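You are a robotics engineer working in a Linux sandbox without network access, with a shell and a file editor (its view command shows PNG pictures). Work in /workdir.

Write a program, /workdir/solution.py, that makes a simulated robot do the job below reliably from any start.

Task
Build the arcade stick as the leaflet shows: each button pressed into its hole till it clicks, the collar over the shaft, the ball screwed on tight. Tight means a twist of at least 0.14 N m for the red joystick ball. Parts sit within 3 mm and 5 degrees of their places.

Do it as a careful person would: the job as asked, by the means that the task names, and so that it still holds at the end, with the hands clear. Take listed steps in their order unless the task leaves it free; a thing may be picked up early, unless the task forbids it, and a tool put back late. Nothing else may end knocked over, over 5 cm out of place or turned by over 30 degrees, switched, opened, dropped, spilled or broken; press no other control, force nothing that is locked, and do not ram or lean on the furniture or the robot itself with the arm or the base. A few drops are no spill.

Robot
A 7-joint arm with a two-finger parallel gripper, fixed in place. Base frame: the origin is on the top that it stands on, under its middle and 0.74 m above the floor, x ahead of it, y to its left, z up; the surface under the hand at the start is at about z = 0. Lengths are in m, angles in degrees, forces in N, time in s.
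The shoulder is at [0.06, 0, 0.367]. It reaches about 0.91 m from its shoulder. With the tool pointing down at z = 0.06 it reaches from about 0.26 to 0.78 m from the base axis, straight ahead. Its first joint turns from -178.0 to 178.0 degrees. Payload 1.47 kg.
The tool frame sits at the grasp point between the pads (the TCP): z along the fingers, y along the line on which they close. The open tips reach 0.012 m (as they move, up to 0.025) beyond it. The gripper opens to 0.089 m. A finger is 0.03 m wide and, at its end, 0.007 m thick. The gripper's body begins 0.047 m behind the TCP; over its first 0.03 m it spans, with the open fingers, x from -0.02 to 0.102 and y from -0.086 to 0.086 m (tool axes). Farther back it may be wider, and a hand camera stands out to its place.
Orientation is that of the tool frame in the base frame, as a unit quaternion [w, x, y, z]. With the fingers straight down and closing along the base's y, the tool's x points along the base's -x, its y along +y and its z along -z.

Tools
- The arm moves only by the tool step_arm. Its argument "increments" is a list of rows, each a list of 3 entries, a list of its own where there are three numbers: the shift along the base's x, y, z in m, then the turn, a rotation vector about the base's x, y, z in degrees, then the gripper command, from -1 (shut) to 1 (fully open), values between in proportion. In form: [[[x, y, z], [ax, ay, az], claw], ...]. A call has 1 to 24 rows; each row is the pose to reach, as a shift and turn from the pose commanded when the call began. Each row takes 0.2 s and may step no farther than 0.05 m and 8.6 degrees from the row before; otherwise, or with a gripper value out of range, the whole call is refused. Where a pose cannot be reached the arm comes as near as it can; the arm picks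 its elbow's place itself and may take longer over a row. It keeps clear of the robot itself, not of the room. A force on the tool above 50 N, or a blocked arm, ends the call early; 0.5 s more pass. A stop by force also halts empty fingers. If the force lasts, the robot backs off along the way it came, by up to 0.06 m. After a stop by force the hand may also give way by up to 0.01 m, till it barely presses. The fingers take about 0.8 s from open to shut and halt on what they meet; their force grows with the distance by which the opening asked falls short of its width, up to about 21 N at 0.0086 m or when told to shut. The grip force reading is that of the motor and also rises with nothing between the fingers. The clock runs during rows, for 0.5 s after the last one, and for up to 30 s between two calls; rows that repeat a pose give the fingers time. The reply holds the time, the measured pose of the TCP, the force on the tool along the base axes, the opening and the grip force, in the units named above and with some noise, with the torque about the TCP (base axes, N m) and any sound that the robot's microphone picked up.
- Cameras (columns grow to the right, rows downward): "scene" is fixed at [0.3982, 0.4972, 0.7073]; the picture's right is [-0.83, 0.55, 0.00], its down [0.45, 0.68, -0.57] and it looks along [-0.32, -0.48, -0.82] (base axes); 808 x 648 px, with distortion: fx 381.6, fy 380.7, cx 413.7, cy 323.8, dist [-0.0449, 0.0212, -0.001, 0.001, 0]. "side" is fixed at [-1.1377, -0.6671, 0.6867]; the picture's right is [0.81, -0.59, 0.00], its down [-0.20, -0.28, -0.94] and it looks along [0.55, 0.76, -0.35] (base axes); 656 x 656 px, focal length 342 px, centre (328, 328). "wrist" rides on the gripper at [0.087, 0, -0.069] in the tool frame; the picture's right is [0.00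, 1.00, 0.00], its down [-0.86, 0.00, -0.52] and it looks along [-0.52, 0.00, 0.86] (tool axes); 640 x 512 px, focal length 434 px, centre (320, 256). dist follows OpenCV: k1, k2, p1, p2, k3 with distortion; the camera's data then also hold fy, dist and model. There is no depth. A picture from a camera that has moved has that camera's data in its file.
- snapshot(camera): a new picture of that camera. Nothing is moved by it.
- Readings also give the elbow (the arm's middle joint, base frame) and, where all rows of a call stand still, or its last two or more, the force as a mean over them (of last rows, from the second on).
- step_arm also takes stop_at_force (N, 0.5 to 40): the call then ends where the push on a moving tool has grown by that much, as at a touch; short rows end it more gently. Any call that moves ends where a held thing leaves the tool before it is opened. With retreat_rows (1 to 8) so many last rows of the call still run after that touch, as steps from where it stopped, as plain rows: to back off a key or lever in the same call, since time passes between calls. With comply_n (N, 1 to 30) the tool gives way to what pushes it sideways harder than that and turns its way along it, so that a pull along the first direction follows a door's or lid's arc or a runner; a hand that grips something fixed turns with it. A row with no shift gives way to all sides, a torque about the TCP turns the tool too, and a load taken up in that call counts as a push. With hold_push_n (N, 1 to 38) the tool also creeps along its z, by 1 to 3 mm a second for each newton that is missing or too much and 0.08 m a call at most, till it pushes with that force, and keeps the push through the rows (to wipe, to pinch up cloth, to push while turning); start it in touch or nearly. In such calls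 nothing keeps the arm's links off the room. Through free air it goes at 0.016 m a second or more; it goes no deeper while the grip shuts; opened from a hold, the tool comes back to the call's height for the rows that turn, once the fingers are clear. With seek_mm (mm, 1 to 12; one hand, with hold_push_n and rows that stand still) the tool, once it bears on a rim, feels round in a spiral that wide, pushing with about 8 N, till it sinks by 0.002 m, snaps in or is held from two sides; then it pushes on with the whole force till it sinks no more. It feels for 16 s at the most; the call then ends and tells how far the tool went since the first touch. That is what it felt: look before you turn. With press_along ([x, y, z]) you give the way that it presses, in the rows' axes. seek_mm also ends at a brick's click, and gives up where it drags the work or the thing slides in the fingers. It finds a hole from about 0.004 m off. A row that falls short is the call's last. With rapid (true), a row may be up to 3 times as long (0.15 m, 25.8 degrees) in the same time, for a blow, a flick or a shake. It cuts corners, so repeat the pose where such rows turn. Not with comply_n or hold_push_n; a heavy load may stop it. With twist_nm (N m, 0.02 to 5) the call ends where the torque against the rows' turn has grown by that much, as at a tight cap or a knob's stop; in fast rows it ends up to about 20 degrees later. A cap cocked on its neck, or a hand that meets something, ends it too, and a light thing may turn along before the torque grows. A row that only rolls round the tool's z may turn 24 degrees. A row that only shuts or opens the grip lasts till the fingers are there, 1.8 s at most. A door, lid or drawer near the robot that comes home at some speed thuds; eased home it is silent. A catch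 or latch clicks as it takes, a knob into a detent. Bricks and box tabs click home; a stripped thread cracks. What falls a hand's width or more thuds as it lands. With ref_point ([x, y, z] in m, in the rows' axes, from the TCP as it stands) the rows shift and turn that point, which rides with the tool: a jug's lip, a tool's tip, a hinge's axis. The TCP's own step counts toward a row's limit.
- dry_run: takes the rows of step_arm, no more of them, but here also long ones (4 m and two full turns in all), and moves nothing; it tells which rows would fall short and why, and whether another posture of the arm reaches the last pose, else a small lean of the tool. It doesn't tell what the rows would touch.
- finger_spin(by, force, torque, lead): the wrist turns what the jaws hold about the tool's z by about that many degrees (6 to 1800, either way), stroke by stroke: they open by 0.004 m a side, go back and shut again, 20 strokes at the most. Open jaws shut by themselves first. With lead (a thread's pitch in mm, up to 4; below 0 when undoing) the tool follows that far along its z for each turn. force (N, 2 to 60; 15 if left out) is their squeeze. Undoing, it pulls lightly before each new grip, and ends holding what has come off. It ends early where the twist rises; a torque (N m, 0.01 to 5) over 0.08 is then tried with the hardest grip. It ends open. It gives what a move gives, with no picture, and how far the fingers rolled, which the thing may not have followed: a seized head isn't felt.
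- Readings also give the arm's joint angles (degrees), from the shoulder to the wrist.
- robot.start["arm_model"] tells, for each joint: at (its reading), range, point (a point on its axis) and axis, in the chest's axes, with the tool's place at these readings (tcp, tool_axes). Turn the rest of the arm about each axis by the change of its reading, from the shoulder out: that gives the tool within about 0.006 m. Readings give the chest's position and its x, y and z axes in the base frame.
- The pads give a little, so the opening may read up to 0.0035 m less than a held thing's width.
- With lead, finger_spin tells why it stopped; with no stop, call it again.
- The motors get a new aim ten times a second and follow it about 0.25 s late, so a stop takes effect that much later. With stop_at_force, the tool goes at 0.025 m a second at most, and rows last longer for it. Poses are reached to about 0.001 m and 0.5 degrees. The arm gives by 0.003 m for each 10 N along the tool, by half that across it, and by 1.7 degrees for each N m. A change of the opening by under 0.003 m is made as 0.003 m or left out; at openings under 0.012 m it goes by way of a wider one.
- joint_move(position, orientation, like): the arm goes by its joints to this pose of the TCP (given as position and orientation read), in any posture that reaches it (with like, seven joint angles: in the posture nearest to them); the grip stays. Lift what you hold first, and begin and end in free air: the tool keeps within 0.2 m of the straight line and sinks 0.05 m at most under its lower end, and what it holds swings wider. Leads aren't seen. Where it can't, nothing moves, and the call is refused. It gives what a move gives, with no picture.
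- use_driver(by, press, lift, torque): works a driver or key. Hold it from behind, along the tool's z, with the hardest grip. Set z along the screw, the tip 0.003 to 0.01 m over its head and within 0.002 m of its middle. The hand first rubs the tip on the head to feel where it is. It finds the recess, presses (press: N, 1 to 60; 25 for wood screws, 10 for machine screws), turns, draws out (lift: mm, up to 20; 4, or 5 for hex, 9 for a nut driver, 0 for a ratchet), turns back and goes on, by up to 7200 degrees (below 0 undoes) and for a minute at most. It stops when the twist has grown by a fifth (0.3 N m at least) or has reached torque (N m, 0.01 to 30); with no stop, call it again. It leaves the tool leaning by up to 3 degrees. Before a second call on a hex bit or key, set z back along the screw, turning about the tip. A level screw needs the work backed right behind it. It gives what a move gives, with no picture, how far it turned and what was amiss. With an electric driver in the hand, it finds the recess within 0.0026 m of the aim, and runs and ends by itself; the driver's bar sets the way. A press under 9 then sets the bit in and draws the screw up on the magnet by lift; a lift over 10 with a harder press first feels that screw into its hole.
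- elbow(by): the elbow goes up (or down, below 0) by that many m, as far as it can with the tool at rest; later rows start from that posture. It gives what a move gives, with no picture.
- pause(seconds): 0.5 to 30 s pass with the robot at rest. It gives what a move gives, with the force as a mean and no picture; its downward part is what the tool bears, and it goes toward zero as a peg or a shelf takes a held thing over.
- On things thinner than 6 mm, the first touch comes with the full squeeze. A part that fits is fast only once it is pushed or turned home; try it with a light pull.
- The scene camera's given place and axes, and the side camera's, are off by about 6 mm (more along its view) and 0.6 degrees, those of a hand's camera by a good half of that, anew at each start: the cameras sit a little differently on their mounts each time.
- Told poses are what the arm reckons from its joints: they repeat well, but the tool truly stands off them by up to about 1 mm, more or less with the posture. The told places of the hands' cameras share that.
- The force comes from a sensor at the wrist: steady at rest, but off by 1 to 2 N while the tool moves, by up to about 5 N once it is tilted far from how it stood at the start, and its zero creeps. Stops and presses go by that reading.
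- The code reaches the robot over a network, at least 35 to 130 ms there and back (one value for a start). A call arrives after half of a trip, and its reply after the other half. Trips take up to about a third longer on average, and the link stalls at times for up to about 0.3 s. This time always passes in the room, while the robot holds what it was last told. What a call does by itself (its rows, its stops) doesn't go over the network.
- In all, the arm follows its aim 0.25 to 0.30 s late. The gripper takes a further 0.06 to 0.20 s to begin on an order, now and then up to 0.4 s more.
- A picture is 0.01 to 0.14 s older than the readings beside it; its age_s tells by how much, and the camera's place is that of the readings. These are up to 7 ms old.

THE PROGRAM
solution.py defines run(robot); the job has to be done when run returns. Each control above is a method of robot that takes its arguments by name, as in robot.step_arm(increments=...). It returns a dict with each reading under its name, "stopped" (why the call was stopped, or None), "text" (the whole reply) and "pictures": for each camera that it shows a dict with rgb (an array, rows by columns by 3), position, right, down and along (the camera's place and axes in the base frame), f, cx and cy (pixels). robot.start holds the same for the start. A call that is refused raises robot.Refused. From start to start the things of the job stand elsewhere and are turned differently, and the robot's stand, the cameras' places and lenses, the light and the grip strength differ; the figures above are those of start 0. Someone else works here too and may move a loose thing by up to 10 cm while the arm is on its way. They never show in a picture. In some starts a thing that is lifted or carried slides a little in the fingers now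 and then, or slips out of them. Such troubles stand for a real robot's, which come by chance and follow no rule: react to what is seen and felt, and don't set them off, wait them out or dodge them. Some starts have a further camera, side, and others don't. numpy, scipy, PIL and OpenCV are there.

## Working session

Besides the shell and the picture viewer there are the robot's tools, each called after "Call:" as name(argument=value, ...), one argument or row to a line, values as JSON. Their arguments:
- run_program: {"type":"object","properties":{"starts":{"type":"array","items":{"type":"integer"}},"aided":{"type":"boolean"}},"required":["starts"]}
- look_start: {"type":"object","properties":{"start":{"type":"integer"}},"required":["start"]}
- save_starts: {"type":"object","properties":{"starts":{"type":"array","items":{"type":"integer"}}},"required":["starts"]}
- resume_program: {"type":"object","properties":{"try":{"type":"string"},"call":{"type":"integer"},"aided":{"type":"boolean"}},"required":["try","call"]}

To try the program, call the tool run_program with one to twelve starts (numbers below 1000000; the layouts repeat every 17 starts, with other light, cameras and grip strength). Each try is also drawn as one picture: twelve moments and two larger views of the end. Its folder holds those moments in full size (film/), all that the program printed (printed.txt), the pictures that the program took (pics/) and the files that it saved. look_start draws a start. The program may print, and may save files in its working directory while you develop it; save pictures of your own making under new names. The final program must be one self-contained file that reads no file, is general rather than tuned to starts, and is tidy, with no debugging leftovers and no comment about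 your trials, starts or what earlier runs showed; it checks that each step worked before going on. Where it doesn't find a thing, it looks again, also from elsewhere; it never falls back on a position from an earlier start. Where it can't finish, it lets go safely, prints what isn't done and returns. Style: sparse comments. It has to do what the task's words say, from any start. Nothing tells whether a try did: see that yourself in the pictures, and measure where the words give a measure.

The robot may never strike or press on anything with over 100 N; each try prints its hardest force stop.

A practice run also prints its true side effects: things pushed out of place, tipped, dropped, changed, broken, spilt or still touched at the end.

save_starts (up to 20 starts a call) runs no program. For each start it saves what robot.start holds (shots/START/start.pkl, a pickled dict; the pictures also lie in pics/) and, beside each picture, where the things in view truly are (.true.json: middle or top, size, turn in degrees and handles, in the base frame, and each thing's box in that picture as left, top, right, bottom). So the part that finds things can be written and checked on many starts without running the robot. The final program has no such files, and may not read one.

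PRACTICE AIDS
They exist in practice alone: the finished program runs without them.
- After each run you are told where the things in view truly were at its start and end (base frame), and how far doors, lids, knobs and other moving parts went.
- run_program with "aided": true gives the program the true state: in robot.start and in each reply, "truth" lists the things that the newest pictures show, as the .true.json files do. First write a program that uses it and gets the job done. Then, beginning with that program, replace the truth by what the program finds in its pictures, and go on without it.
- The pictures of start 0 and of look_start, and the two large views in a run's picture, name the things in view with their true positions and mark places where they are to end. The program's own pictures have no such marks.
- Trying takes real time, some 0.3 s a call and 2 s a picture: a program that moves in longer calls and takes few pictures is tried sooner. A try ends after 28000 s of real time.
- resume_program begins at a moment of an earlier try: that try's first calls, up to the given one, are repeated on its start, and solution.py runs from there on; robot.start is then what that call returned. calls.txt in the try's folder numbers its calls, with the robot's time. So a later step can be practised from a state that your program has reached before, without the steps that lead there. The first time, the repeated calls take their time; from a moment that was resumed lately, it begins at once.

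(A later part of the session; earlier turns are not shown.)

```bash
cd /workdir && cat src/e_leaflet.py src/f_scan.py src/g_arm.py
```

```text
# The leaflet's frame lies under the middle of its foot, y pointing behind it.
LEAFLET_HALF, LEAFLET_SLANT, LEAFLET_SLOPE = 0.21, 0.30, np.radians(60)

# Its larger pictures: left, right, bottom, top (cm, along the board), brightness, yellowness.
LEAFLET_PRINT = [
    (9, 15.8, 1.2, 8, 0.1, 0), (4.5, 9, 1.2, 8, 0.5, 1), (-12, -4.5, 2, 7, 0.1, 0), (-15.5, -11, 3, 8, 0.5, 1),
    (-16.5, -11, 19, 23, 0.1, 0), (-19.5, -16, 20.5, 24.5, 0.5, 1), (-10, -2, 18.5, 22, 0.5, 0),
    (3, 10, 18.5, 24, 0.5, 0), (-19, -11, 9.5, 16, 0.5, 0), (14, 19, 19, 23, 0.5, 0),
    (-8, -1, 9.5, 15, 0.7, 0.7), (3, 8, 9.5, 14, 0.7, 0.7),
]


def on_leaflet(u, w):
    return np.stack([u, w * np.cos(LEAFLET_SLOPE), 0.005 + w * np.sin(LEAFLET_SLOPE)], -1)


def search_leaflet(views, case):
    """Matches the leaflet's print in the space behind the case: its pose and a score of up to 1."""
    pose, ranges = np.r_[to_base(case, [0, 0.17, 0])[:2], case[2]], np.array([0.2, 0.12, 0.55])
    for pitch, counts in ((2.0, (21, 17, 13)), (1.0, (9, 9, 9)), (1.0, (7, 7, 7))):
        u, w = (a.ravel() for a in np.meshgrid(np.arange(-23 + pitch / 2, 23, pitch), np.arange(pitch / 2, 32, pitch)))
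        wanted = np.where(((abs(u) < 21) & (w < 30))[:, None], [1.0, 0.0], [0.4, 0.0])
        for left, right, bottom, top, *looks in LEAFLET_PRINT:
            wanted[(u > left) & (u < right) & (w > bottom) & (w < top)] = looks
        grid = np.stack(np.meshgrid(*(np.linspace(-r, r, n) for r, n in zip(ranges, counts))), -1).reshape(-1, 3)
        poses = np.c_[to_base(pose, grid * [1, 1, 0])[:, :2], pose[2] + grid[:, 2]]
        board = on_leaflet(u / 100, w / 100)
        points = np.array([to_base(p, board) for p in poses])
        total, weight = np.zeros(len(poses)), np.full(len(poses), 0.15 * len(u))
        for view in views:
            pixels = view.project(points)
            facing = np.cross(points[:, 5] - points[:, 0], points[:, -1] - points[:, 0])
            seen = view.sees(pixels) & (np.sum(unit(facing) * unit(view.eye - points[:, len(u) // 2]), 1) > 0.15)[:, None]
            image = cv2.GaussianBlur(np.dstack([view.grey, likeness(view.rgb, "yellow")]), (0, 0), 2 * pitch)
            mask, count = seen[..., None], np.maximum(seen.sum(1), 1)
            a, b = ((x - (x * mask).sum(1, keepdims=True) / count[:, None, None]) * mask
                    for x in (view.sample(image, pixels), wanted[None]))
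            match = (a * b).sum(1) / np.sqrt((a * a).sum(1) * (b * b).sum(1) + 1e-3)
            total, weight = total + count * (match @ [0.6, 0.4]), weight + count
        best = np.argmax(total / weight)
        pose, ranges = poses[best], 2.4 * ranges / (np.array(counts) - 1)
    return pose, float(total[best] / weight[best])


def blobs(view, centre, half):
    """Spots of a part's size that stand out all round in one of the parts' colours: colour, pixel, contrast."""
    cell = 0.002
    rgb, seen, places = level_map(view, 0.022, centre, half, cell)
    spokes = circle(1 / cell, 0, 16)[:, 0, :2]

    def at(image, radius):
        return np.array([np.roll(image, np.round(-radius * spoke).astype(int), (1, 0)) for spoke in spokes])

    known = at(seen, 0.01) & at(seen, 0.02)
    found = []
    for colour, least in (("white", 0.07), ("yellow", 0.3), ("red", 0.3), ("blue", 0.3), ("green", 0.3)):
        image = np.log(rgb.min(2) + 20) if colour == "white" else likeness(rgb, colour) * (rgb.max(2) > 30)
        image = cv2.GaussianBlur(np.float32(image), (0, 0), 0.8)
        image = cv2.morphologyEx(image, cv2.MORPH_CLOSE, cv2.getStructuringElement(cv2.MORPH_ELLIPSE, (7, 7)))
        outside = np.where(seen, image, np.inf)
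        drops = (np.maximum(at(image, 0.005), at(image, 0.01))
                 - np.minimum.reduce([at(outside, r) for r in (0.017, 0.023, 0.03)]))
        weakest = np.partition(np.where(known, drops, 1), 2, axis=0)[:3].mean(0)
        contrast = cv2.GaussianBlur(np.float32(np.maximum(weakest, 0) * (known.sum(0) > 9)), (0, 0), 1.5)
        peaks = (contrast > least) & (contrast == cv2.dilate(contrast, np.ones((17, 17))))
        found += [(colour, view.project(places[i, j]), contrast[i, j]) for i, j in np.argwhere(peaks)]
    return found


def over_case(case, point, margin=0.0):
    return bool(np.all(abs(to_local(case, point)[:2]) < np.add(CASE_HALF, margin)))


def identify(view, colour, pixel, case):
    """The best fitting upright part of a colour near a pixel."""
    level = PANEL if over_case(case, view.on_level(pixel, PANEL + 0.012)[0]) else TRAY
    tone, fits = view.tone(colour), []
    for kind, shape in SHAPES.items():
        if shape.colour != colour:
            continue
        foot = np.r_[view.on_level(pixel, level + shape.middle + 0.002)[0, :2], level]
        if shape.rings:
            radius, height = shape.rings[0][:2]
            feet = foot + np.mgrid[-8:9, -8:9, :1].reshape(3, -1).T * 0.002
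            inner, outer = (view.sample(tone, view.project(feet[:, None] + circle(radius + d, height, 32)[:, 0]))
                            for d in (-0.002, 0.002))
            foot = feet[np.clip(inner - outer, -25, 25).mean(1).argmax()]
        fits.append(fit_part([view], Part(kind, foot, UP, 0.0), (0.006, 0.006, 0.003, 0), 0.005))
    # A red button's outline can pass for the ball's, but not the other way round.
    return max(fits, key=lambda part: part.share + (part.kind == "red" and part.share > 0.6))


def directions(count):
    """Unit vectors spread evenly over the sphere, from straight up to straight down."""
    z, a = np.linspace(1, -1, count), np.arange(count) * np.pi * (3 - np.sqrt(5))
    return np.c_[np.sqrt(1 - z * z) * np.cos(a), np.sqrt(1 - z * z) * np.sin(a), z]


def any_pose(views, kind, near):
    """The best fit to several views of a part that may lie any way up."""
    shape = SHAPES[kind]
    centres, contrast = near + np.mgrid[-12:13, -12:13, -2:3].reshape(3, -1).T * 0.0025, 0
    for view in views:
        spokes = shape.radius * circle(1, 0, 16)[:, 0] @ view.axes.T
        inner, outer = (view.project(centres[:, None] + k * spokes) for k in (0.65, 1.35))
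        drop = view.sample(view.tone(shape.colour), inner) - view.sample(view.tone(shape.colour), outer)
        contrast = contrast + (np.tanh(drop / 40) * view.sees(inner)).mean(1)
    centre, spread = centres[contrast.argmax()], (0.004, 0.004, 0.004, 0.4 * bool(shape.rings))
    fits = [fit_part(views, Part(kind, centre - shape.middle * axis, axis, 0.0), spread, 0.005, True)
            for axis in directions(30 if shape.rings else 1)]
    fits = sorted(fits, key=lambda part: -part.share)[:5]
    return max((fit_part(views, part, spread, 0.002, True) for part in fits), key=lambda part: part.share)


# A stance is the tool's x, y, z, then swing (the hand camera's bearing from straight outwards),
# pitch (camera up) and roll.
SHOULDER = np.array([0.06, 0.0, 0.0])
OPEN = 0.089
TIP = 0.0244
CAMERA = np.array([0.087, 0.0, -0.069])
FLIP = np.diag([1.0, -1.0, -1.0])

# The wrist folds over, to either side, for work close to the base.
Posture = namedtuple("Posture", "like swings farthest")
PLAIN = Posture((0, 10, 0, 140, 0, 30, 0), (-120, 120), 0.70)
POSTURES = [PLAIN, Posture((-50, 20, 60, 145, 150, -30, -150), (-240, 0), 0.55),
            Posture((50, 20, -60, 145, -150, -30, 150), (0, 240), 0.55)]


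class Setback(Exception):
    """A step went wrong and may be tried again."""


class OutOfReach(Setback):
    pass


def azimuth(point):
    return np.arctan2(point[1], point[0] - SHOULDER[0])


def radius_of(points):
    return np.hypot(points[..., 0] - SHOULDER[0], points[..., 1])


def at_radius(stance, radius):
    stance = np.array(stance, float)
    stance[:2] = SHOULDER[:2] + radius * unit(stance[:2] - SHOULDER[:2])
    return stance


def at_height(stance, z):
    return np.r_[stance[:2], z, stance[3:]]


def tool_axes(stance):
    return turn(UP * (azimuth(stance) + stance[3])) @ turn([stance[5], -stance[4], 0.0]) @ FLIP


def stance_for(point, offset, swing, tilt):
    """The stance that brings an offset (tool frame) to a point."""
    position = point - tool_axes([*point, swing, *tilt]) @ offset
    return np.r_[position, swing + wrap(azimuth(point) - azimuth(position)), tilt]


def reach(stance, posture):
    """The least and the greatest distance from the base axis at which a stance can be taken."""
    z, swing, pitch, roll = stance[2:]
    least = np.interp(z, [0.15, 0.2], [0.27, 0.258]) if posture is PLAIN else max(
        np.interp(z, [0.045, 0.09, 0.11, 0.12, 0.14, 0.3], [0.145, 0.157, 0.167, 0.18, 0.205, 0.25]),
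        np.interp(abs(np.degrees(wrap(swing))), [40, 60, 90, 120, 180], [0.14, 0.165, 0.185, 0.2, 0.26]))
    gain = 0.24 * (np.sin(pitch) * np.cos(swing) - roll * np.sin(swing))
    return least + gain, posture.farthest + gain


def in_reach(stance, posture):
    return at_radius(stance, np.clip(radius_of(stance), *reach(stance, posture)))


def resample(path, pace):
    """Stances along a path, at most a row's shift and turn apart, without its first."""
    path = np.array(path)
    steps = np.diff(path, axis=0)
    spin = abs(np.diff(np.unwrap([azimuth(s) for s in path])) + steps[:, 3]) + np.linalg.norm(steps[:, 4:], axis=1)
    rows = np.maximum(np.linalg.norm(steps[:, :3], axis=1) / pace, np.degrees(spin) / 7.5)
    total = np.r_[0, np.cumsum(rows + 1e-9)]
    at = np.linspace(0, total[-1], int(np.ceil(total[-1])) + 1)[1:]
    return list(np.array([np.interp(at, total, column) for column in path.T]).T)


def hand_points(opening):
    """Points on the fingers, the gripper's body, the camera and the wrist (tool frame)."""
    side = opening / 2
    sections = [(TIP, 0.013, side + 0.007), (0.01, 0.015, side + 0.011), (-0.02, 0.018, side + 0.026),
                (-0.047, 0.02, side + 0.042), (-0.08, 0.035, 0.07), (-0.13, 0.05, 0.05), (-0.2, 0.05, 0.05)]
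    points = [(x * a, y * b, z) for z, x, y in sections for a in (-1, 0, 1)
              for b in ((-1, 1) if z > -0.03 else (-1, -0.5, 0, 0.5, 1))]
    points += [(x, y, z) for x, z in ((0.07, -0.08), (0.1, -0.06), (0.117, -0.09), (-0.06, -0.075), (-0.06, -0.12))
               for y in (-0.018, 0.018)]
    return np.array(points)


class Arm:
    def __init__(self, robot):
        self.robot, self.posture, self.opening, self.heard = robot, PLAIN, OPEN, ""
        self.read(robot.start)

    def read(self, reading):
        w, x, y, z = reading["orientation"]
        self.position, self.axes = np.array(reading["position"]), Rotation.from_quat([x, y, z, w]).as_matrix()
        self.width, self.stopped = reading["grip_width"], reading["stopped"]
        self.force, self.torque = np.array(reading["ft_force"]), np.array(reading["wrist_torque"])
        self.heard += "".join(line for line in reading["text"].splitlines() if line.startswith("heard"))
        tilt = lean(-self.axes[:, 2])
        ahead = turn(-tilt) @ self.axes[:, 0]
        heading = np.arctan2(ahead[1], ahead[0])
        roll, pitch, _ = turn(-UP * heading) @ tilt
        roughly = -np.radians(reading["joint angles"][4] + reading["joint angles"][6])
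        self.swing = roughly + wrap(heading - azimuth(self.position) - roughly)
        self.stance = np.r_[self.position, self.swing, -pitch, roll]

    def row(self, shift, rotvec=(0, 0, 0)):
        return [list(map(float, shift)), list(map(float, np.degrees(rotvec))), 2 * self.opening / OPEN - 1]

    def rows(self, stances, position, axes):
        rows, last = [], np.zeros(3)
        for stance in stances:
            short = Rotation.from_matrix(tool_axes(stance) @ axes.T).as_rotvec()
            last = min(short, short - 2 * np.pi * unit(short), key=lambda rotvec: np.linalg.norm(rotvec - last))
            rows.append(self.row(stance[:3] - position, last))
        return rows

    def follow(self, legs, pace=0.04, **options):
        """Goes along legs of stances, pausing between them; tells whether it got to the end."""
        path = [self.stance]
        for leg in legs:
            path += resample([path[-1], *leg], pace)
            path.append(path[-1])
        position, axes = self.position, self.axes
        for first in range(1, len(path), 22):
            part = path[first:first + 22]
            self.read(self.robot.step_arm(increments=self.rows(part, position, axes), **options))
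            if self.stopped:
                return False
            position, axes = part[-1][:3], tool_axes(part[-1])
        return np.linalg.norm(self.position - position) < 0.005

    def can_follow(self, stances):
        picks = np.unique(np.round(np.linspace(0, len(stances) - 1, 24)).astype(int))
        try:
            reply = self.robot.dry_run(increments=self.rows(np.array(stances)[picks], self.position, self.axes))
        except self.robot.Refused:
            return False
        return "fall short" not in reply["text"]

    def shift(self, by, pace=0.01, **options):
        count = int(np.clip(np.ceil(np.linalg.norm(by) / pace), 1, 23))
        rows = [self.row(np.multiply(by, k / count)) for k in (*range(1, count + 1), count)]
        self.read(self.robot.step_arm(increments=rows, **options))
        return not self.stopped

    def grip(self, opening):
        self.opening = opening
        self.read(self.robot.step_arm(increments=[self.row(np.zeros(3))]))

    def jump(self, stance, posture):
        """Goes by the joints; tells whether the arm took that posture."""
        like = np.array(posture.like) + np.degrees([azimuth(stance), 0, 0, 0, 0, 0, -stance[3]])
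        x, y, z, w = Rotation.from_matrix(tool_axes(stance)).as_quat()
        try:
            reply = self.robot.joint_move(position=stance[:3].tolist(), orientation=[w, x, y, z],
                                          like=np.clip(like, -170, 170).tolist())
        except self.robot.Refused:
            return False
        self.read(reply)
        fifth = reply["joint angles"][4]
        self.posture = POSTURES[0 if abs(fifth) < 75 else 1 if fifth > 0 else 2]
        return self.posture is posture
```

```bash
cd /workdir && cat src/h_bench.py src/i_job.py src/z_trace.py
```

```text
HIGH = 0.31
CRUISE = 0.15
SURE = 0.6


class Bench:
    """What is known of the table, and the hand's ways over it."""

    def __init__(self, robot):
        self.robot, self.arm = robot, Arm(robot)
        self.fix = np.zeros(6)
        self.case = self.leaflet = self.held = None
        self.parts, self.hints, self.tidy = [], [], []
        self.seated, self.fitted = [], []

    def scene(self):
        return View(self.robot.snapshot(camera="scene")["pictures"]["scene"])

    def look(self):
        arm = self.arm
        view = View(self.robot.snapshot(camera="wrist")["pictures"]["wrist"], self.fix)
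        arm.position = arm.stance[:3] = view.told - arm.axes @ CAMERA
        side, tip = arm.width / 2, np.interp(arm.width, [0.035, 0.05, 0.07, OPEN], [TIP, 0.0225, 0.0185, 0.012])
        for sign in (-1, 1):
            for sections in (((tip + 0.001, 0.014, 0.008), (tip - 0.03, 0.017, 0.012)),
                             ((tip - 0.016, 0.012, 0.016), (tip - 0.045, 0.017, 0.023), (tip - 0.07, 0.02, 0.03))):
                corners = [(x * a, sign * (side + b), z) for z, x, y in sections for a in (-1, 1) for b in (0, y)]
                view.hide(arm.position + np.array(corners) @ arm.axes.T)
        return view

    def on_case(self, place, z):
        return to_base(self.case, [*place, z])

    def room(self, points):
        """How far points are from the leaflet, the robot's plate and its column."""
        x, y, z = np.moveaxis(points, -1, 0)
        gaps = [np.maximum.reduce([abs(x + 0.003) - 0.143, abs(y - 0.05) - 0.18, z - 0.102]), radius_of(points) - 0.065]
        if self.leaflet is not None:
            u, v, _ = np.moveaxis(to_local(self.leaflet, points), -1, 0)
            front = z * np.cos(LEAFLET_SLOPE) - v * np.sin(LEAFLET_SLOPE)
            gaps.append(np.maximum.reduce([abs(u) - LEAFLET_HALF, front, z - 0.27, v - 0.3]))
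        return np.minimum.reduce(gaps)

    def hand(self, stance, opening):
        return stance[:3] + hand_points(opening) @ tool_axes(stance).T

    def cost(self, stance, opening, posture, others):
        """Grows as the hand nears something, hangs over unknown ground or winds up its wrist."""
        points = self.hand(stance, opening)
        local = to_local(self.case, points)
        beside = (abs(local[:, :2]) - CASE_HALF).max(1)
        gaps = [np.maximum(beside, points[:, 2] - PANEL - 0.009), points[:, 2]]
        tops = [(self.on_case(SHAFT, 0.11 if "ball" in self.fitted else SHAFT_TOP), 0.018)]
        for top, radius in tops + [(middle(part) + 0.018 * UP, SHAPES[part.kind].radius) for part in others]:
            gaps.append(np.maximum(np.linalg.norm((points - top)[:, :2], axis=1) - radius, points[:, 2] - top[2]))
        stray = np.min([beside] + [np.linalg.norm((points - spot)[:, :2], axis=1) for spot in self.tidy], axis=0)
        wrist = (posture.like[6] - np.degrees(stance[3])) / 150
        cramped = (posture is PLAIN and stance[2] < 0.15) * max(0, 0.32 - radius_of(stance)) / 0.025
        return (4 * max(0, 1 - self.room(points).min() / 0.03) ** 2 + sum(2 * max(0, 1 - g.min() / 0.008) ** 2 for g in gaps)
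                + 8 * np.max(np.clip(stray - 0.06, 0, 0.06) * (points[:, 2] < 0.125)) + 0.3 * wrist ** 4 + cramped)

    def options(self, point, offset, opening, tilt=(0, 0), others=()):
        """Stances that bring an offset to a point, as (cost, posture, stance), for each posture."""
        found = []
        for posture in POSTURES:
            for swing in np.radians(np.arange(posture.swings[0], posture.swings[1] + 1, 10)):
                stance = stance_for(point, np.array(offset), swing, tilt)
                least, most = reach(stance, posture)
                if least <= radius_of(stance) <= most:
                    found.append((self.cost(stance, opening, posture, others), posture, stance))
        return found

    def route(self, goal):
        """Up, across and down, high enough to clear the leaflet and far enough from the base."""
        arm = self.arm
        tall = 0.11 if "ball" in self.fitted else SHAFT_TOP
        lowest = tall + 0.012 + (TIP if self.held is None else max(TIP, self.held.foot[2]))
        opening = max(arm.width, arm.opening)
        wanted = min(0.015, *(self.room(self.hand(s, opening)).min() - 0.003 for s in (arm.stance, goal)))
        for z in [*np.arange(lowest, HIGH, 0.04), HIGH]:
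            corners = [arm.stance, *(at_height(s, max(z, s[2])) for s in (arm.stance, goal)), goal]
            legs = [[in_reach(s, arm.posture) for s in resample(pair, 0.012)] for pair in zip(corners, corners[1:])
                    if np.linalg.norm(pair[1] - pair[0]) > 0.003]
            if all(self.room(self.hand(s, opening)).min() > wanted for leg in legs for s in leg):
                break
        return [*legs[:-1], [*legs[-1][:-1], goal]] if legs else [[goal]]

    def move(self, legs):
        if not self.arm.follow(legs, 0.04 if self.held is None else 0.028):
            raise Setback(f"the hand didn't get there ({self.arm.stopped})")

    def change_posture(self, posture):
        """Takes a posture afresh, by way of the plain one; tells whether that worked."""
        arm = self.arm
        for step in [posture] if posture is arm.posture or PLAIN in (posture, arm.posture) else [PLAIN, posture]:
            side = sum(step.swings) + sum(arm.posture.swings)
            bearings = np.clip(azimuth(arm.position), -0.9, 0.9) + np.radians(np.arange(-60, 61, 15))
            spots = [np.r_[SHOULDER + [0.27 * np.cos(a), 0.27 * np.sin(a), 0.23], np.sign(side) * np.pi / 2, 0, 0]
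                     for a in bearings]
            spots.sort(key=lambda s: 0.1 * np.linalg.norm(s[:3] - arm.position) - min(self.room(s[:3]), 0.2))
            for spot in spots[:3]:
                self.move(self.route(spot))
                if arm.jump(spot, step):
                    break
            else:
                return False
        return True

    def approach(self, options, height):
        """Goes to a height above the best of the options that the arm can take, and returns that stance."""
        arm = self.arm

        def effort(option):
            cost, posture, stance = option
            return cost + (0.04 * abs(stance[3] - arm.swing) if posture is arm.posture else 0.6)

        # The posture can only be changed with an empty hand.
        options = sorted((option for option in options if self.held is None or option[1] is arm.posture), key=effort)
        options = [option for option in options if option[0] < options[0][0] + 4]
        for posture in dict.fromkeys(option[1] for option in options):
            for afresh in [False] * (posture is arm.posture) + [True] * (self.held is None):
                if afresh and not self.change_posture(posture):
                    continue
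                for _, _, stance in [option for option in options if option[1] is posture][:24:3]:
                    above = at_height(stance, max(height, stance[2]))
                    while above[2] > stance[2] + 0.004 and reach(above, posture)[0] > radius_of(above):
                        above[2] -= 0.004
                    legs = self.route(above)
                    if arm.can_follow([*sum(legs, []), stance]):
                        self.move(legs)
                        return stance
        raise OutOfReach("the place is out of reach")

    def view_of(self, point, height, side=None):
        """A wrist picture of a point from about this height and, if given, with about this swing."""
        options = []
        for posture in POSTURES if height < 0.2 or self.held is not None else [PLAIN]:
            for swing in np.radians(np.arange(posture.swings[0], posture.swings[1] + 1, 15)):
                if side is None or abs(wrap(swing - side)) < (0.6 if height < 0.2 else 0.1):
                    stance = in_reach(np.r_[point[:2], height, swing, 0, 0], posture)
                    x, y, z = (point - stance[:3]) @ tool_axes(stance) - CAMERA
                    aside = np.hypot(np.arctan2(-x, z) - 0.42, 0.7 * y / np.hypot(x, z))
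                    options.append((self.cost(stance, OPEN, posture, []) + 8 * aside ** 2, posture, stance))
        self.approach(options, height)
        return self.look()

    def views_round(self, point):
        """Near pictures of a point from three sides."""
        self.arm.opening, views = OPEN, []
        for side in sorted((-2.1, 0, 2.1), key=lambda side: abs(wrap(side - self.arm.swing))):
            with suppress(OutOfReach):
                views.append(self.view_of(point, max(0.135, point[2] + 0.09), side))
        return views

    def find_case(self, view):
        """Looks for the case where it was and, short of a clear match, anywhere in the picture."""
        pose, _, share = fit_case([view], self.case, self.seated)
        if share < 0.75:
            other, _, rival = fit_case([view], search_case(view)[0], self.seated)
            pose, share = (other, rival) if rival > share + 0.03 else (pose, share)
        if share > 0.55:
            self.case = pose
        return share > 0.55

    def case_spots(self):
        """Places to look at for the case: where the scene camera shows it, then all round."""
        pose, score = search_case(self.scene())
        spots = [SHOULDER + [0.34 * np.cos(a), 0.34 * np.sin(a), PANEL] for a in (0.0, 0.7, -0.7, 1.4, -1.4)]
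        return [np.r_[pose[:2], PANEL]] * (score > 0.7) + spots

    def regain_case(self):
        if self.find_case(self.view_of(self.on_case((0, 0), PANEL), 0.19)):
            return
        if not any(self.find_case(self.view_of(spot, HIGH)) for spot in self.case_spots()):
            raise Setback("the case is nowhere to be seen")

    def survey(self):
        """Finds the case and the leaflet, and learns how the hand camera sits on its mount."""
        arm = self.arm
        arm.follow([[at_height(at_radius(arm.stance, 0.33), max(arm.position[2], 0.33))]])
        spots = self.case_spots()
        self.case = np.r_[spots[0][:2], 0.0]
        arm.jump(np.r_[at_radius(spots[0], 0.34)[:2], 0.33, np.copysign(np.pi / 2, arm.swing), 0, 0], PLAIN)
        for _ in range(len(spots)):
            views = [self.view_of(spots.pop(0), HIGH, np.copysign(np.pi / 2, arm.swing))]
            arm.jump(arm.stance * [1, 1, 1, -1, 0, 0], PLAIN)
            views.append(self.look())
            (pose, score), (other, _) = sorted(map(search_case, views), key=lambda found: -found[1])
            if score < 0.7:
                continue
            spots.insert(0, np.r_[pose[:2], PANEL])
            if np.linalg.norm((other - pose)[:2]) < 0.03:
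                pose[:2] = (pose + other)[:2] / 2
            pose, fix, share = fit_case(views, pose, self.seated, self.fix)
            if share < 0.6:
                continue
            self.case, self.fix = pose, fix
            self.leaflet, score = search_leaflet([self.scene(), *views], pose)
            if score < 0.3:
                self.leaflet = np.r_[self.on_case((0, CASE_HALF[1] + 0.02), 0)[:2], pose[2]]
            for view in views:
                self.add_hints(view)
            views += [self.view_of(self.on_case(place, PANEL), 0.17) for place in (SHAFT, HOLES[2][1])]
            pose, fix, share = fit_case(views, pose, self.seated, fix)
            if share > 0.6:
                self.case, self.fix = pose, fix
                return
        raise Setback("the case is nowhere to be seen")

    def loose_blobs(self, view, centre, half):
        """Spots of colour that are neither printed on the leaflet nor already built in."""
        u, w = np.array([[-1, 1, 1, -1], [0, 0, 1, 1]])
        board = to_base(self.leaflet, on_leaflet(u * (LEAFLET_HALF + 0.005), w * (LEAFLET_SLANT + 0.01) - 0.005))
        rim = np.concatenate([np.linspace(board[i - 1], board[i], 30) for i in range(4)])
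        rim = rim[(rim - view.eye) @ view.axes[:, 2] > 0.05]
        if len(rim) > 2:
            view.hide(rim)
        built = [HOLES[i][1] for i in self.seated] + [SHAFT] * bool(self.fitted)
        return [(colour, pixel, contrast) for colour, pixel, contrast in blobs(view, centre, half)
                if all(np.linalg.norm(view.on_level(pixel, PANEL + 0.003)[0] - self.on_case(place, PANEL)) > 0.018
                       for place in built + [hole[1] for hole in HOLES if colour == "green"])]

    def add_hints(self, view):
        for colour, pixel, contrast in self.loose_blobs(view, self.case, 0.6):
            spot = view.on_level(pixel, 0.022)[0]
            odds = contrast - max(0, np.linalg.norm(spot[:2] - self.case[:2]) - 0.35)
            if 0.12 < radius_of(spot) < 0.85 and abs(azimuth(spot)) < 1.9 and odds > 0:
                self.hints.append((odds * (0.3 if over_case(self.case, spot, 0.02) else 1), colour, spot))

    def scan(self, view):
        """Renews the list of loose parts from a near view."""
        def shown(point):
            return view.sees(view.project(point + 0.02 * circle(1, 0, 6)[:, 0])).all() and view.scale(point) > 1100

        found = [identify(view, colour, pixel, self.case) for colour, pixel, _ in
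                 self.loose_blobs(view, self.arm.position, 0.3) if view.scale(view.on_level(pixel, 0.022)[0]) > 1100]
        found = [part for part in found if part.share > SURE]
        self.parts = found + [old for old in self.parts if not shown(middle(old)) and
                              all(np.linalg.norm(middle(old) - middle(new)) > 0.025 for new in found)]
        self.hints = [hint for hint in self.hints if not shown(hint[2])]
        self.tidy += [part.foot for part in found if abs(part.foot[2] - TRAY) < 0.0025]

    def inspect(self, point):
        with suppress(OutOfReach):
            self.scan(self.view_of(point, 0.19))

    def find(self, kind):
        """The loose parts of a kind, looking for them in ever more places."""
        near = [(-0.26, 0), (0.26, 0), (0, 0)]
        wide = [(x, y) for y in (-0.17, 0.08) for x in (-0.2, 0.2, 0, -0.4, 0.4)]
        for places in ([], near, wide):
            if places:
                self.add_hints(self.scene())
            for place in [None, *places]:
                if place:
                    self.inspect(self.on_case(place, TRAY))
                for _ in range(3):
                    hints = [hint for hint in self.hints if hint[1] == SHAPES[kind].colour]
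                    if hints and not any(part.kind == kind for part in self.parts):
                        best = max(hints, key=lambda hint: hint[0])
                        self.hints = [hint for hint in self.hints if hint is not best]
                        self.inspect(best[2])
                parts = [part for part in self.parts if part.kind == kind]
                if parts:
                    return parts
        raise Setback(f"the {kind} part is nowhere to be seen")


# Height on the part at which it is held, how far beyond the TCP, and the width there.
GRIPS = {kind: (0.0235, 0.016, 2 * shape.radius) for kind, shape in SHAPES.items()}
GRIPS.update(collar=(0.0125, 0.0205, 0.018), ball=(0.016, 0.017, 0.035))
< truncated lines 274-311 >
... * UP, offset, stance[3], tilt)

        part, stance = aim(self.look())
        self.move([[at_height(stance, part.foot[2] + 0.04 + TIP)]])
        if not arm.follow([[stance]], 0.01, stop_at_force=6):
            raise Setback("the fingers met something")
        part, stance = aim(self.look())
        foot = (part.foot - arm.position) @ arm.axes
        if np.linalg.norm(stance[:3] - arm.position) > 0.001:
            self.move([[stance]])
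            foot = (part.foot - stance[:3]) @ arm.axes
        arm.grip(0.0)
        self.parts = others
        if abs(arm.width - width + 0.0005) > 0.003:
            arm.grip(opening)
            raise Setback(f"the {kind} part isn't properly in the fingers")
        self.held = self.grasped = Part(kind, foot * [1, 0, 1], UP @ arm.axes, 1.0)
        self.begun = True
        if not arm.shift(0.015 * UP, 0.005):
            raise Setback(f"the {kind} part didn't come up")

    def holding(self):
        return self.held is not None and self.arm.width > 0.6 * GRIPS[self.held.kind][2]

    def see_held(self, view):
        """Measures how the part sits in the fingers, and hides it from the view."""
        arm, shape = self.arm, SHAPES[self.held.kind]
        if not self.holding():
            raise Setback(f"the {self.held.kind} part has slipped out")
        was = self.grasped._replace(foot=arm.position + arm.axes @ self.grasped.foot, axis=arm.axes @ self.grasped.axis)
        guesses = [was._replace(foot=was.foot - slide * UP) for slide in (0, 0.003, 0.006, 0.009)]
        part = best_fit(view, guesses, (0.0002, 0.001, 0.003, 0.003), 0.002, True)
        askew = False
        if part.share < 0.8:
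            tilts = [turn(angle * arm.axes[:, 1]) @ was.axis for angle in ((0, -0.2, 0.2) if shape.rings else (0,))]
            guesses = [guess._replace(foot=middle(guess) - shape.middle * axis, axis=axis)
                       for guess in guesses for axis in tilts]
            loose = best_fit(view, guesses, (0.004, 0.001, 0.004, 0.2 * bool(shape.rings)), 0.004, True)
            askew = loose.share > part.share + 0.15
            part = loose if askew else part
        if part.share < 0.45:
            raise Setback(f"the {part.kind} part isn't in the fingers as it was")
        self.held = part._replace(foot=(part.foot - arm.position) @ arm.axes, axis=part.axis @ arm.axes)
        if askew:
            self.grasped = self.held
        view.hide(part.foot + 1.05 * surface(shape) @ turn(lean(part.axis)).T)

    def upright(self):
        """The tilt of the tool that stands the held part upright."""
        tilt = lean(FLIP @ self.held.axis)
        return tilt[1], -tilt[0]

    def hover(self, place, level, spare=0.0):
        """Brings the held part's foot just above a place on the case, by what the camera sees of both."""
        arm = self.arm
        options = self.options(self.on_case(place, level), self.held.foot, arm.width, self.upright())
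        options = [option for option in options if np.degrees(option[2][3] - spare) >= option[1].swings[0] - 1]
        swing = self.approach(options, SHAFT_TOP + 0.012 + self.held.foot[2])[3]
        for _ in range(5):
            view, expected = self.look(), self.on_case(place, level)
            self.see_held(view)
            if not self.find_case(view):
                self.regain_case()
                raise Setback("the case was out of sight")
            if np.linalg.norm(self.on_case(place, level) - expected) > 0.01:
                raise Setback("the case has moved")
            goal = stance_for(self.on_case(place, level + 0.004), self.held.foot, swing, self.upright())
            close = np.linalg.norm(goal[:3] - arm.position) < 0.0015
            if not close or np.linalg.norm((goal[:3] - arm.position)[:2]) > 0.0003:
                self.move([[at_height(goal, max(goal[2], arm.position[2]))], [goal]][bool(close):])
            if close:
                return
        raise Setback("the part can't be lined up")

    def foot(self):
        return self.arm.position + self.arm.axes @ self.held.foot

    def lower_onto(self, level, depth, enough):
        """Lowers the held part into a hole or over the shaft, feeling round for it if it bears on the rim."""
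        arm = self.arm
        arm.shift((level - depth - self.foot()[2]) * UP, 0.003, stop_at_force=12)
        if self.foot()[2] > level - enough / 2 and self.holding():
            arm.read(self.robot.step_arm(increments=[arm.row(np.zeros(3))] * 2, hold_push_n=6, seek_mm=3,
                                         press_along=[0, 0, -1]))
        if self.foot()[2] > level - enough:
            raise Setback(f"the {self.held.kind} part doesn't go in")

    def let_go(self):
        self.arm.grip(max(self.arm.width, GRIPS[self.held.kind][2]) + 0.009)
        self.held = None

    def seen_at(self, view, kind, place, levels):
        """The part that stands at a place on the case with its foot near one of the levels, if there is one."""
        self.find_case(view)
        guesses = [Part(kind, self.on_case(place, z), UP, 0.0) for z in levels]
        part = best_fit(view, guesses, (0.0005, 0.0005, 0.003, 0), 0.003, place == SHAFT)
        if part.share > 0.45 and np.linalg.norm(part.foot - self.on_case(place, part.foot[2])) < 0.0025:
            return part

    def press(self, place, top):
        """Presses a button that lies in its hole with the shut fingertips, till it clicks."""
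        arm = self.arm
        point, tilt = self.on_case(place, top + 0.006), (-0.14 * (radius_of(self.on_case(place, 0)) < 0.17), 0)
        if np.linalg.norm(point - arm.position) > 0.04:
            self.approach(self.options(point, [0, 0, TIP], 0.0, tilt), 0.12)
        self.move([[stance_for(point, [0, 0, TIP], arm.swing, tilt)]])
        arm.grip(0.0)
        arm.heard = ""
        arm.shift((SEAT + BUTTON - 0.007 - point[2]) * UP, 0.0015, stop_at_force=32)
        proud = (arm.position + TIP * arm.axes[:, 2])[2] - SEAT - BUTTON
        arm.shift(0.018 * UP, 0.006)
        if "snap" not in arm.heard and "click" not in arm.heard and proud > 0.0008:
            raise Setback("the button didn't click")

    def fit_button(self, index, again):
        colour, place, _ = HOLES[index]
        levels = SEAT + np.array([0.002, 0.009, 0.016])
        button = again and self.seen_at(self.view_of(self.on_case(place, PANEL), 0.14), colour, place, levels)
        if not button:
            if self.held is None:
                self.pick(colour, self.on_case(place, PANEL))
            self.hover(place, PANEL)
            self.lower_onto(PANEL, 0.005, 0.0025)
            self.let_go()
            button = self.seen_at(self.look(), colour, place, levels)
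        if not button:
            raise Setback("the button isn't in its hole")
        self.press(place, button.foot[2] + BUTTON)
        self.seated.append(index)

    def on_shaft(self, kind, levels):
        """The height of a part's foot on the shaft, or infinity where it isn't there."""
        part = self.seen_at(self.view_of(self.on_case(SHAFT, levels[0]), levels[0] + 0.09), kind, SHAFT, levels)
        return part.foot[2] if part else np.inf

    def fit_collar(self, again):
        if not again or self.on_shaft("collar", [PANEL]) > PANEL + 0.0025:
            if self.held is None:
                self.pick("collar", self.on_case(SHAFT, SHAFT_TOP))
            self.hover(SHAFT, SHAFT_TOP)
            self.lower_onto(SHAFT_TOP, SHAFT_TOP - PANEL - 0.002, 0.02)
            self.let_go()
            if self.on_shaft("collar", [PANEL]) > PANEL + 0.0025:
                raise Setback("the collar isn't down on the panel")
        self.fitted.append("collar")

    def start_thread(self):
        """Sets the held ball on the shaft and turns it till a light pull shows that the thread has taken."""
        arm = self.arm
        self.hover(SHAFT, SHAFT_TOP + 0.001, np.pi / 2)
        arm.shift(-0.009 * UP, 0.001, stop_at_force=3)
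        foot, tilt = self.foot(), arm.stance[4:]
        self.move([[stance_for(foot - 0.0002 * angle * UP, self.held.foot, arm.swing - angle, tilt)
                    for angle in np.linspace(0, np.pi / 2, 13)]])
        if arm.shift(0.005 * UP, 0.0005, stop_at_force=3 + max(arm.force[2], 0)) or not self.holding():
            raise Setback("the thread didn't take")
        self.let_go()

    def tighten(self, foot):
        arm = self.arm
        height, depth, width = GRIPS["ball"]
        arm.opening = width + 0.016
        stance = self.approach(self.options(self.on_case(SHAFT, foot + height), [0, 0, depth], arm.opening), 0.15)
        self.move([[stance]])
        for _ in range(5):
            arm.read(self.robot.finger_spin(by=1080, force=20, torque=TWIST, lead=1.15))
            if arm.stopped:
                break
        tight = "torque asked for" in (arm.stopped or "")
        if self.on_shaft("ball", [BALL_SEAT]) > BALL_SEAT + 0.002 or not tight:
            raise Setback("the ball isn't tight")

    def fit_ball(self, again):
        levels = [SHAFT_TOP, BALL_SEAT + 0.002]
        foot = self.on_shaft("ball", levels) if again else np.inf
        if foot > SHAFT_TOP + 0.003:
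            self.fitted = ["collar"]
            if self.held is None:
                self.pick("ball", self.on_case(SHAFT, SHAFT_TOP))
            self.start_thread()
            self.fitted.append("ball")
            foot = self.on_shaft("ball", levels)
        if foot > SHAFT_TOP + 0.003:
            raise Setback("the ball isn't on the shaft")
        self.tighten(foot)

    def recover(self):
        arm = self.arm
        if self.held is not None and not self.holding():
            self.hints.append((9, SHAPES[self.held.kind].colour, at_height(arm.position, 0.022)))
            self.held = None
        arm.shift(0.02 * UP)

    def steps(self):
        for colour in dict.fromkeys(hole[0] for hole in HOLES):
            holes = [i for i, hole in enumerate(HOLES) if hole[0] == colour]
            for i in sorted(holes, key=lambda i: radius_of(self.on_case(HOLES[i][1], 0))):
                yield f"{colour} button", partial(self.fit_button, i)
        yield "collar", self.fit_collar
        yield "ball", self.fit_ball

    def carry_out(self, name, step):
        self.begun = False
        for _ in range(TRIES):
            try:
                step(self.begun and self.held is None)
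                return True
            except Setback as setback:
                print(f"{name}: {setback}")
                self.recover()
        return False


def run(robot):
    builder = Builder(robot)
    if not builder.carry_out("survey", lambda again: builder.survey()):
        print("not done: the whole job")
        return
    for name, step in builder.steps():
        if not builder.carry_out(name, step):
            print("not done:", name)
            return
    builder.arm.follow([[in_reach(at_height(builder.arm.stance, 0.2), builder.arm.posture)]])
    print("done")


# ---- development trace ----
import pickle as _pickle, time as _time, traceback as _tb
_out = open('trace.txt', 'w', buffering=1)
_meta = []
np.set_printoptions(precision=1, suppress=True, linewidth=250)
def _log(*a): print(*a, file=_out)
_KNOWN = ('time','position','orientation','ft_force','wrist_torque','grip_width','finger_force','joint angles','elbow','chest position','chest axes','mean force','joints allow','stops so far','stopped')
class _Robot:
    def __init__(s, r): s._r = r; s.start = r.start; s.Refused = r.Refused; s.n = 0; s.truth = None
    def __getattr__(s, name):
        f = getattr(s._r, name)
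        def call(**kw):
            s.n += 1
            try: r = f(**kw)
            except s._r.Refused as e:
                _log(s.n, name, 'REFUSED', e); raise
            opts = {k: v for k, v in kw.items() if k not in ('increments', 'position', 'orientation', 'like')}
            if name == 'snapshot':
                pic = r['pictures'][kw['camera']]; b = _state.get('b')
                _meta.append(dict(n=s.n, cam=kw['camera'], pic={k: v for k, v in pic.items() if k != 'rgb'}, truth=r.get('truth'), sum=int(pic['rgb'].sum()),
                    state=None if b is None else dict(fix=b.fix, case=b.case, leaflet=b.leaflet, held=None if b.held is None else tuple(b.held), seated=list(b.seated), fitted=list(b.fitted), position=b.arm.position, axes=b.arm.axes, width=b.arm.width)))
                s.truth = r.get('truth'); _log(s.n, 'snap', kw['camera'], '#%d' % (len(_meta) - 1))
            elif name == 'dry_run':
                if 'every' not in r['text']: _log(s.n, 'dry', r['text'][:200])
            else:
                extra = [l for l in r['text'].split('\n') if not l.startswith(_KNOWN)]
                _log(s.n, name[:5], len(kw.get('increments', [])), opts or '', 't=%.1f' % r['time'], np.array(r['position']) * 1000, 'F', np.array(r['ft_force']), 'Tz', r['wrist_torque'][2], 'w=%.1f' % (r['grip_width'] * 1000), 'J', [int(j) for j in r['joint angles']], (r['stopped'] or '')[:90], extra or '')
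            return r
        return call
_state = {}
def _wrap(name, show):
    f = globals()[name]
    def g(*a, **k):
        r = f(*a, **k); s = show(r, a)
        if s is not None: _log('     ', name, s)
        return r
    globals()[name] = g
_wrap('fit_case', lambda r, a: (len(a[0]), r[0][:2] * 1000, round(np.degrees(r[0][2]), 2), None if r[1] is None else r[1] * 1000, round(r[2], 2)))
_wrap('search_case', lambda r, a: (r[0][:2] * 1000, round(np.degrees(r[0][2])), round(r[1], 2)))
_wrap('search_leaflet', lambda r, a: (r[0][:2] * 1000, round(np.degrees(r[0][2])), round(r[1], 2)))
_wrap('fit_part', lambda r, a: f'{r.kind} {r.foot * 1000} {np.degrees(lean(r.axis))[:2]} {r.share:.2f} {a[2]}' if r.share > 0.35 else None)
def _method(cls, name):
    f = getattr(cls, name)
    def g(self, *a, **k):
        _state['b'] = self
        _log('>>', name, *[x for x in a if isinstance(x, (str, int, float, tuple))])
        try: r = f(self, *a, **k)
        except Setback as e:
            _log('!!', name, e); raise
        if name == 'approach': _log('      stance', r[:3] * 1000, np.degrees(r[3:]), 'r=%.3f' % radius_of(r), 'best cost %.2f' % min(o[0] for o in a[0]), 'room %.3f' % self.room(self.hand(r, self.arm.opening)).min())
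        if name == 'see_held': _log('      held', self.held.foot * 1000, np.degrees(self.upright()))
        return r
    setattr(Builder, name, g)
for _n in ('survey', 'approach', 'pick', 'hover', 'see_held', 'lower_onto', 'press', 'recover', 'find', 'scan', 'stand_up', 'tighten', 'start_thread', 'set_down', 'seen_at', 'twist'):
    if hasattr(Builder, _n): _method(Builder, _n)
_run = run
def run(robot):
    t = _time.time(); c = _time.process_time()
    try: _run(_Robot(robot))
    except Exception:
        _log(_tb.format_exc()); print(_tb.format_exc()[-700:])
    _pickle.dump(_meta, open('meta.pkl', 'wb'))
    print('real %.0f s, cpu %.0f s' % (_time.time() - t, _time.process_time() - c))
```

```bash
cd /workdir && sed -n 1,62p src/i_job.py; cat exp/drop2.py; cat lib.py; cat t_any.py; cat tr.sh; ls runs | tail -40
```

```text
# Height on the part at which it is held, how far beyond the TCP, and the width there.
GRIPS = {kind: (0.0235, 0.016, 2 * shape.radius) for kind, shape in SHAPES.items()}
GRIPS.update(collar=(0.0125, 0.0205, 0.018), ball=(0.016, 0.017, 0.035))
SEAT = PANEL - FLANGE
BALL_SEAT = 0.075
TWIST = 0.2
TRIES = 6
PITCHES = (0.0, -0.14, 0.14, -0.28, 0.28, -0.42, 0.42)


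class Builder(Bench):
    def pick(self, kind, goal):
        """Takes a part in a way that also suits setting it down with its foot at goal."""
        arm = self.arm
        height, depth, width = GRIPS[kind]
        opening = width + 0.016
        part = min(self.find(kind), key=lambda part: radius_of(part.foot))
        others, options = [other for other in self.parts if other is not part], []
        for pitch in PITCHES:
            if any(option[0] < 6 * abs(pitch) for option in options):
                break
            point, offset = part.foot + height * UP, [0, 0, depth + 0.009 * abs(pitch)]
            onward = self.options(goal + height * UP, offset, width, (pitch, 0))
            for cost, posture, stance in self.options(point, offset, opening, (pitch, 0), others):
                then = [later + 0.04 * abs(end[3] - stance[3]) for later, way, end in onward if way is posture]
                options.append((cost + min(then, default=20) + 6 * abs(pitch), posture, stance))
        arm.opening = opening
        stance = self.approach(options, 0.12)
        tilt, offset = stance[4:], [0, 0, depth + 0.009 * abs(stance[4])]

        def aim(view):
            seen = best_fit(view, around(part, 0.004), (0.004, 0.004, 0.002, 0), 0.003)
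            if seen.share < 0.5:
                self.parts = others
                self.scan(view)
                self.hints.append((1, SHAPES[kind].colour, middle(part)))
                raise Setback(f"the {kind} part isn't where it was")
            level = min((0.0, TRAY, PANEL), key=lambda z: abs(z - seen.foot[2]))
            if abs(level - seen.foot[2]) < 0.0025:
                seen = fit_part([view], seen._replace(foot=np.r_[seen.foot[:2], level]), (0.004, 0.004, 0, 0), 0.002)
            return seen, stance_for(seen.foot + height * UP, offset, stance[3], tilt)

        part, stance = aim(self.look())
        self.move([[at_height(stance, part.foot[2] + 0.04 + TIP)]])
        if not arm.follow([[stance]], 0.01, stop_at_force=6):
            raise Setback("the fingers met something")
        part, stance = aim(self.look())
        foot = (part.foot - arm.position) @ arm.axes
        if np.linalg.norm(stance[:3] - arm.position) > 0.001:
            self.move([[stance]])
            foot = (part.foot - stance[:3]) @ arm.axes
        arm.grip(0.0)
        self.parts = others
        if abs(arm.width - width + 0.0005) > 0.003:
            arm.grip(opening)
            raise Setback(f"the {kind} part isn't properly in the fingers")
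        self.held = self.grasped = Part(kind, foot * [1, 0, 1], UP @ arm.axes, 1.0)
        self.begun = True
        if not arm.shift(0.015 * UP, 0.005):
            raise Setback(f"the {kind} part didn't come up")


def truth_of(robot, name):
    r = robot.snapshot(camera='wrist')
    return [t for t in r['truth'] if name in t['name']]


def ball_test(b, robot):
    arm = b.arm
    spot = b.on_case((-0.01, 0.048), PANEL)
    b.pick('ball', spot)
    last = 0.0
    for p1, p2 in ((None, 0.15), (0, 0.3), (0, 0.45), (0, 0.85), (-0.5, 0.85), (0.85, -0.5), (0, 1.0)):
        if p1 is not None:
            t = truth_of(robot, 'ball')[0]
            c = np.array(t['centre'])
            arm.opening = 0.05
            opts = [o for o in b.options(c, [0, 0, 0.018], 0.05, (p1, 0)) if abs(wrap(o[2][3] - last)) < 0.2]
            st = b.approach(opts, 0.14)
            arm.follow([[st]], 0.01, stop_at_force=5)
            arm.grip(0.0)
            b.held = Part('ball', np.array([0, 0, 0.035]), UP, 1)
            arm.shift(0.02 * UP, 0.005)
        opts = b.options(spot + 0.02 * UP, [0, 0, 0.018], 0.035, (p2, 0))
        opts = [(c + 0.5 * sum(b.cost(stance_for(spot + 0.02 * UP, np.array([0, 0, 0.018]), s[3], (p, 0)), 0.05, po, []) for p in (-0.5, 0.85)) + 2 * abs(np.cos(s[3])), po, s) for c, po, s in opts]
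        st = b.approach(opts, 0.14)
        last = st[3]
        arm.follow([[st]], 0.01, stop_at_force=5)
        arm.shift(-0.006 * UP, 0.001, stop_at_force=3)
        t0 = truth_of(robot, 'ball')[0]
        arm.grip(0.043)
        b.held = None
        out = [(t0['centre'], t0['tilt'])]
        for k in range(3):
            t = truth_of(robot, 'ball')[0]
            out.append((t['centre'], t['tilt']))
            robot.pause(seconds=1.5)
        arm.shift(0.04 * UP)
        robot.pause(seconds=3)
        t = truth_of(robot, 'ball')[0]
        print(p1, p2, 'swing', round(np.degrees(st[3])), POSTURES.index(arm.posture), out, (t['centre'], t['tilt']))


def run(robot):
    b = Builder(robot)
    b.survey()
    arm = b.arm
    rng = np.random.default_rng(int(abs(b.case[0]) * 1e4))
    NAME = {'white': 'white snap', 'red': 'red snap'}
    order = [('white', 0), ('yellow', 1), ('red', 2), ('blue', 5), ('green', 7), ('collar', None)]
    for kind in dict(order):
        b.find(kind)
    try:
        ball_test(b, robot)
    except Exception as e:
        print('ball test', repr(e))
        b.held = None
        arm.grip(0.06)
        arm.shift(0.03 * UP)
    stock = list(b.parts)
    for kind, i in order:
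        try:
            goal = b.on_case(SHAFT if i is None else HOLES[i][1], PANEL)
            b.parts = [p for p in stock]
            if not any(p.kind == kind for p in stock):
                continue
            b.pick(kind, goal)
            stock = [p for p in stock if np.linalg.norm((p.foot - arm.position)[:2]) > 0.025]
            end = np.r_[goal[:2], 0.094 + b.held.foot[2], arm.stance[3:]]
            end = in_reach(end, arm.posture)
            arm.follow([[in_reach(at_height(arm.stance, end[2]), arm.posture)]], 0.028)
            path = resample([arm.stance, end], 0.028)[:22]
            rows = arm.rows(path, arm.position, arm.axes)
            k = int(rng.integers(0, max(1, len(rows) - 3)))
            for r in rows[k:]:
                r[2] = 0.2
            arm.opening = 0.0534
            arm.read(robot.step_arm(increments=rows))
            b.held = None
            arm.read(robot.pause(seconds=3))
            T = robot.snapshot(camera='scene')['truth'] + robot.snapshot(camera='wrist')['truth']
            T = [t for t in T if NAME.get(kind, kind) in t['name'] and ('snap' in t['name'] or kind in ('ball', 'collar'))]
            T = [t for t in T if all(np.linalg.norm(np.array(t['centre'][:2]) - p.foot[:2]) > 0.005 for p in stock)]
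            t = min(T, key=lambda t: np.linalg.norm(np.array(t['centre'][:2]) - path[min(k + 1, len(path) - 1)][:2]))
            c = np.array(t['centre'])
            n = len(_meta)
            b.views_round(c + np.r_[rng.normal(0, 0.004, 2), 0])
            print(kind, 'row', k, 'tilt', t['tilt'], 'pic', n, len(_meta))
        except Exception as e:
            print(kind, 'failed', repr(e)[:100])
            b.held = None
            arm.grip(0.06)
            arm.shift(0.03 * UP)
exec(open('/workdir/dev.py').read())
class Run:
    def __init__(s,name):
        s.dir='/workdir/runs/'+name; s.M=pickle.load(open(s.dir+'/meta.pkl','rb'))
        s.files=[f for f in sorted(glob.glob(s.dir+'/pics/*.png'),key=lambda f:int(f.split('/')[-1].split('_')[0])) if not f.split('/')[-1].startswith('000')]
        if len(s.files)!=len(s.M):
            sums={int(cv2.imread(f).sum()):f for f in s.files}; s.files=[sums.get(m['sum']) for m in s.M]
    def pic(s,i): return dict(s.M[i]['pic'],rgb=cv2.imread(s.files[i])[:,:,::-1])
    def bench(s,i):
        st=s.M[i]['state']
        b=bench_for(s.pic(i),st['case'],st['leaflet'],st['fix'],st['width'],st['seated'],st['fitted'],st['position'],st['axes'])
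        b.arm.stance=np.r_[st['position'],0,0,0]
        b.held=None if st['held'] is None else Part(*st['held'])
        return b
    def truth(s,i,n): return [t for t in s.M[i]['truth'] if n in t['name']]
def label(im,t):
    im=np.ascontiguousarray(im); cv2.putText(im,str(t),(5,20),0,0.6,(0,255,255),2); return im
def bgr(v,g=0.8): return (255*(v.rgb/255)**g).astype(np.uint8)[:,:,::-1].copy()
def draw_case(v,pose,filled=()):
    im=bgr(v); e=case_edges(to_local(pose,v.eye),filled); px=v.project(to_base(pose,e[:,0]))
    for p in px[v.sees(px)]: cv2.circle(im,tuple(int(round(a)) for a in p),1,(255,0,255),-1)
    return im
def show(items,cols=3,scale=1.0):
    R={}; ims=[]
    for n,i in items:
        R.setdefault(n,Run(n)); ims.append(label(cv2.resize(cv2.imread(R[n].files[i]),(int(640*scale),int(512*scale)),interpolation=cv2.INTER_AREA),f'{n[-7:]} #{i}'))
    sheet(ims,cols)
exec(open('lib.py').read())
import re
NAME = {'white': 'white snap', 'red': 'red snap'}
ims=[]; rng=np.random.default_rng(0)
for name in sys.argv[2:]:
    R=Run(name)
    for l in open(R.dir+'/printed.txt'):
        m=re.match(r'(\w+) row \d+ tilt (\d+) pic (\d+) (\d+)',l)
        if not m: continue
        kind,tilt,i,j=m[1],int(m[2]),int(m[3]),int(m[4])
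        T=[t for q in range(i,j) for t in R.M[q]['truth'] if NAME.get(kind,kind) in t['name'] and ('snap' in t['name'] or kind in('ball','collar'))]
        st=R.M[i]['state']; t=min(T,key=lambda t:np.linalg.norm(np.array(t['centre'][:2])-st['position'][:2])+0.01*abs(t['tilt']-tilt)); c=np.array(t['centre'])
        views=[R.bench(q).look() for q in range(i,j)]; b=R.bench(i)
        on=over_case(b.case,c)
        if not on:
            for v in views: v.hide(to_base(b.case,[[x*CASE_HALF[0],y*CASE_HALF[1],PANEL] for x in(-1,1) for y in(-1,1)]))
        near=np.r_[c[:2]+rng.normal(0,0.006,2),0.064 if on else 0.018]
        t0=time.time(); p=any_pose(views,kind,near); dt=time.time()-t0
        got=np.degrees(np.arccos(p.axis[2]))
        print(name[4:],i,kind,len(views),'tilt',t['tilt'],'got %.0f share %.2f'%(got,p.share),'err',(middle(p)-c)*1000,'%.1fs'%dt,'BAD' if abs(got-t['tilt'])>8 else '')
        if abs(got-t['tilt'])>8 or p.share<0.75: ims+=[cv2.resize(draw(v,p,whole=True,text=f'{name[9:]} {i} {t["tilt"]} {got:.0f} {p.share:.2f}'),(300,300),interpolation=cv2.INTER_AREA) for v in (views*3)[:3]]
if ims: sheet(ims,6,sys.argv[1])
#!/bin/bash
# tr.sh run from-pattern [n] [occurrence]
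f=runs/$1/trace.txt; l=$(grep -n -- "$2" $f | sed -n "${4:-1}p" | cut -d: -f1)
tail -n +$l $f | head -${3:-40} | sed 's/np.float64//g; s/array//g' | cut -c1-${W:-220}
008_start9
010_start0
010_start11
010_start2
010_start5
010_start8
010_start9
011_start1
011_start10
011_start11
011_start3
011_start4
011_start5
011_start6
011_start7
011_start8
011_start9
012_start0
012_start12
012_start13
012_start14
012_start15
012_start16
012_start2
012_start3
012_start4
012_start5
012_start8
013_start1
013_start10
013_start13
013_start16
013_start6
013_start7
014_start11
014_start12
014_start15
014_start2
014_start4
014_start9
```

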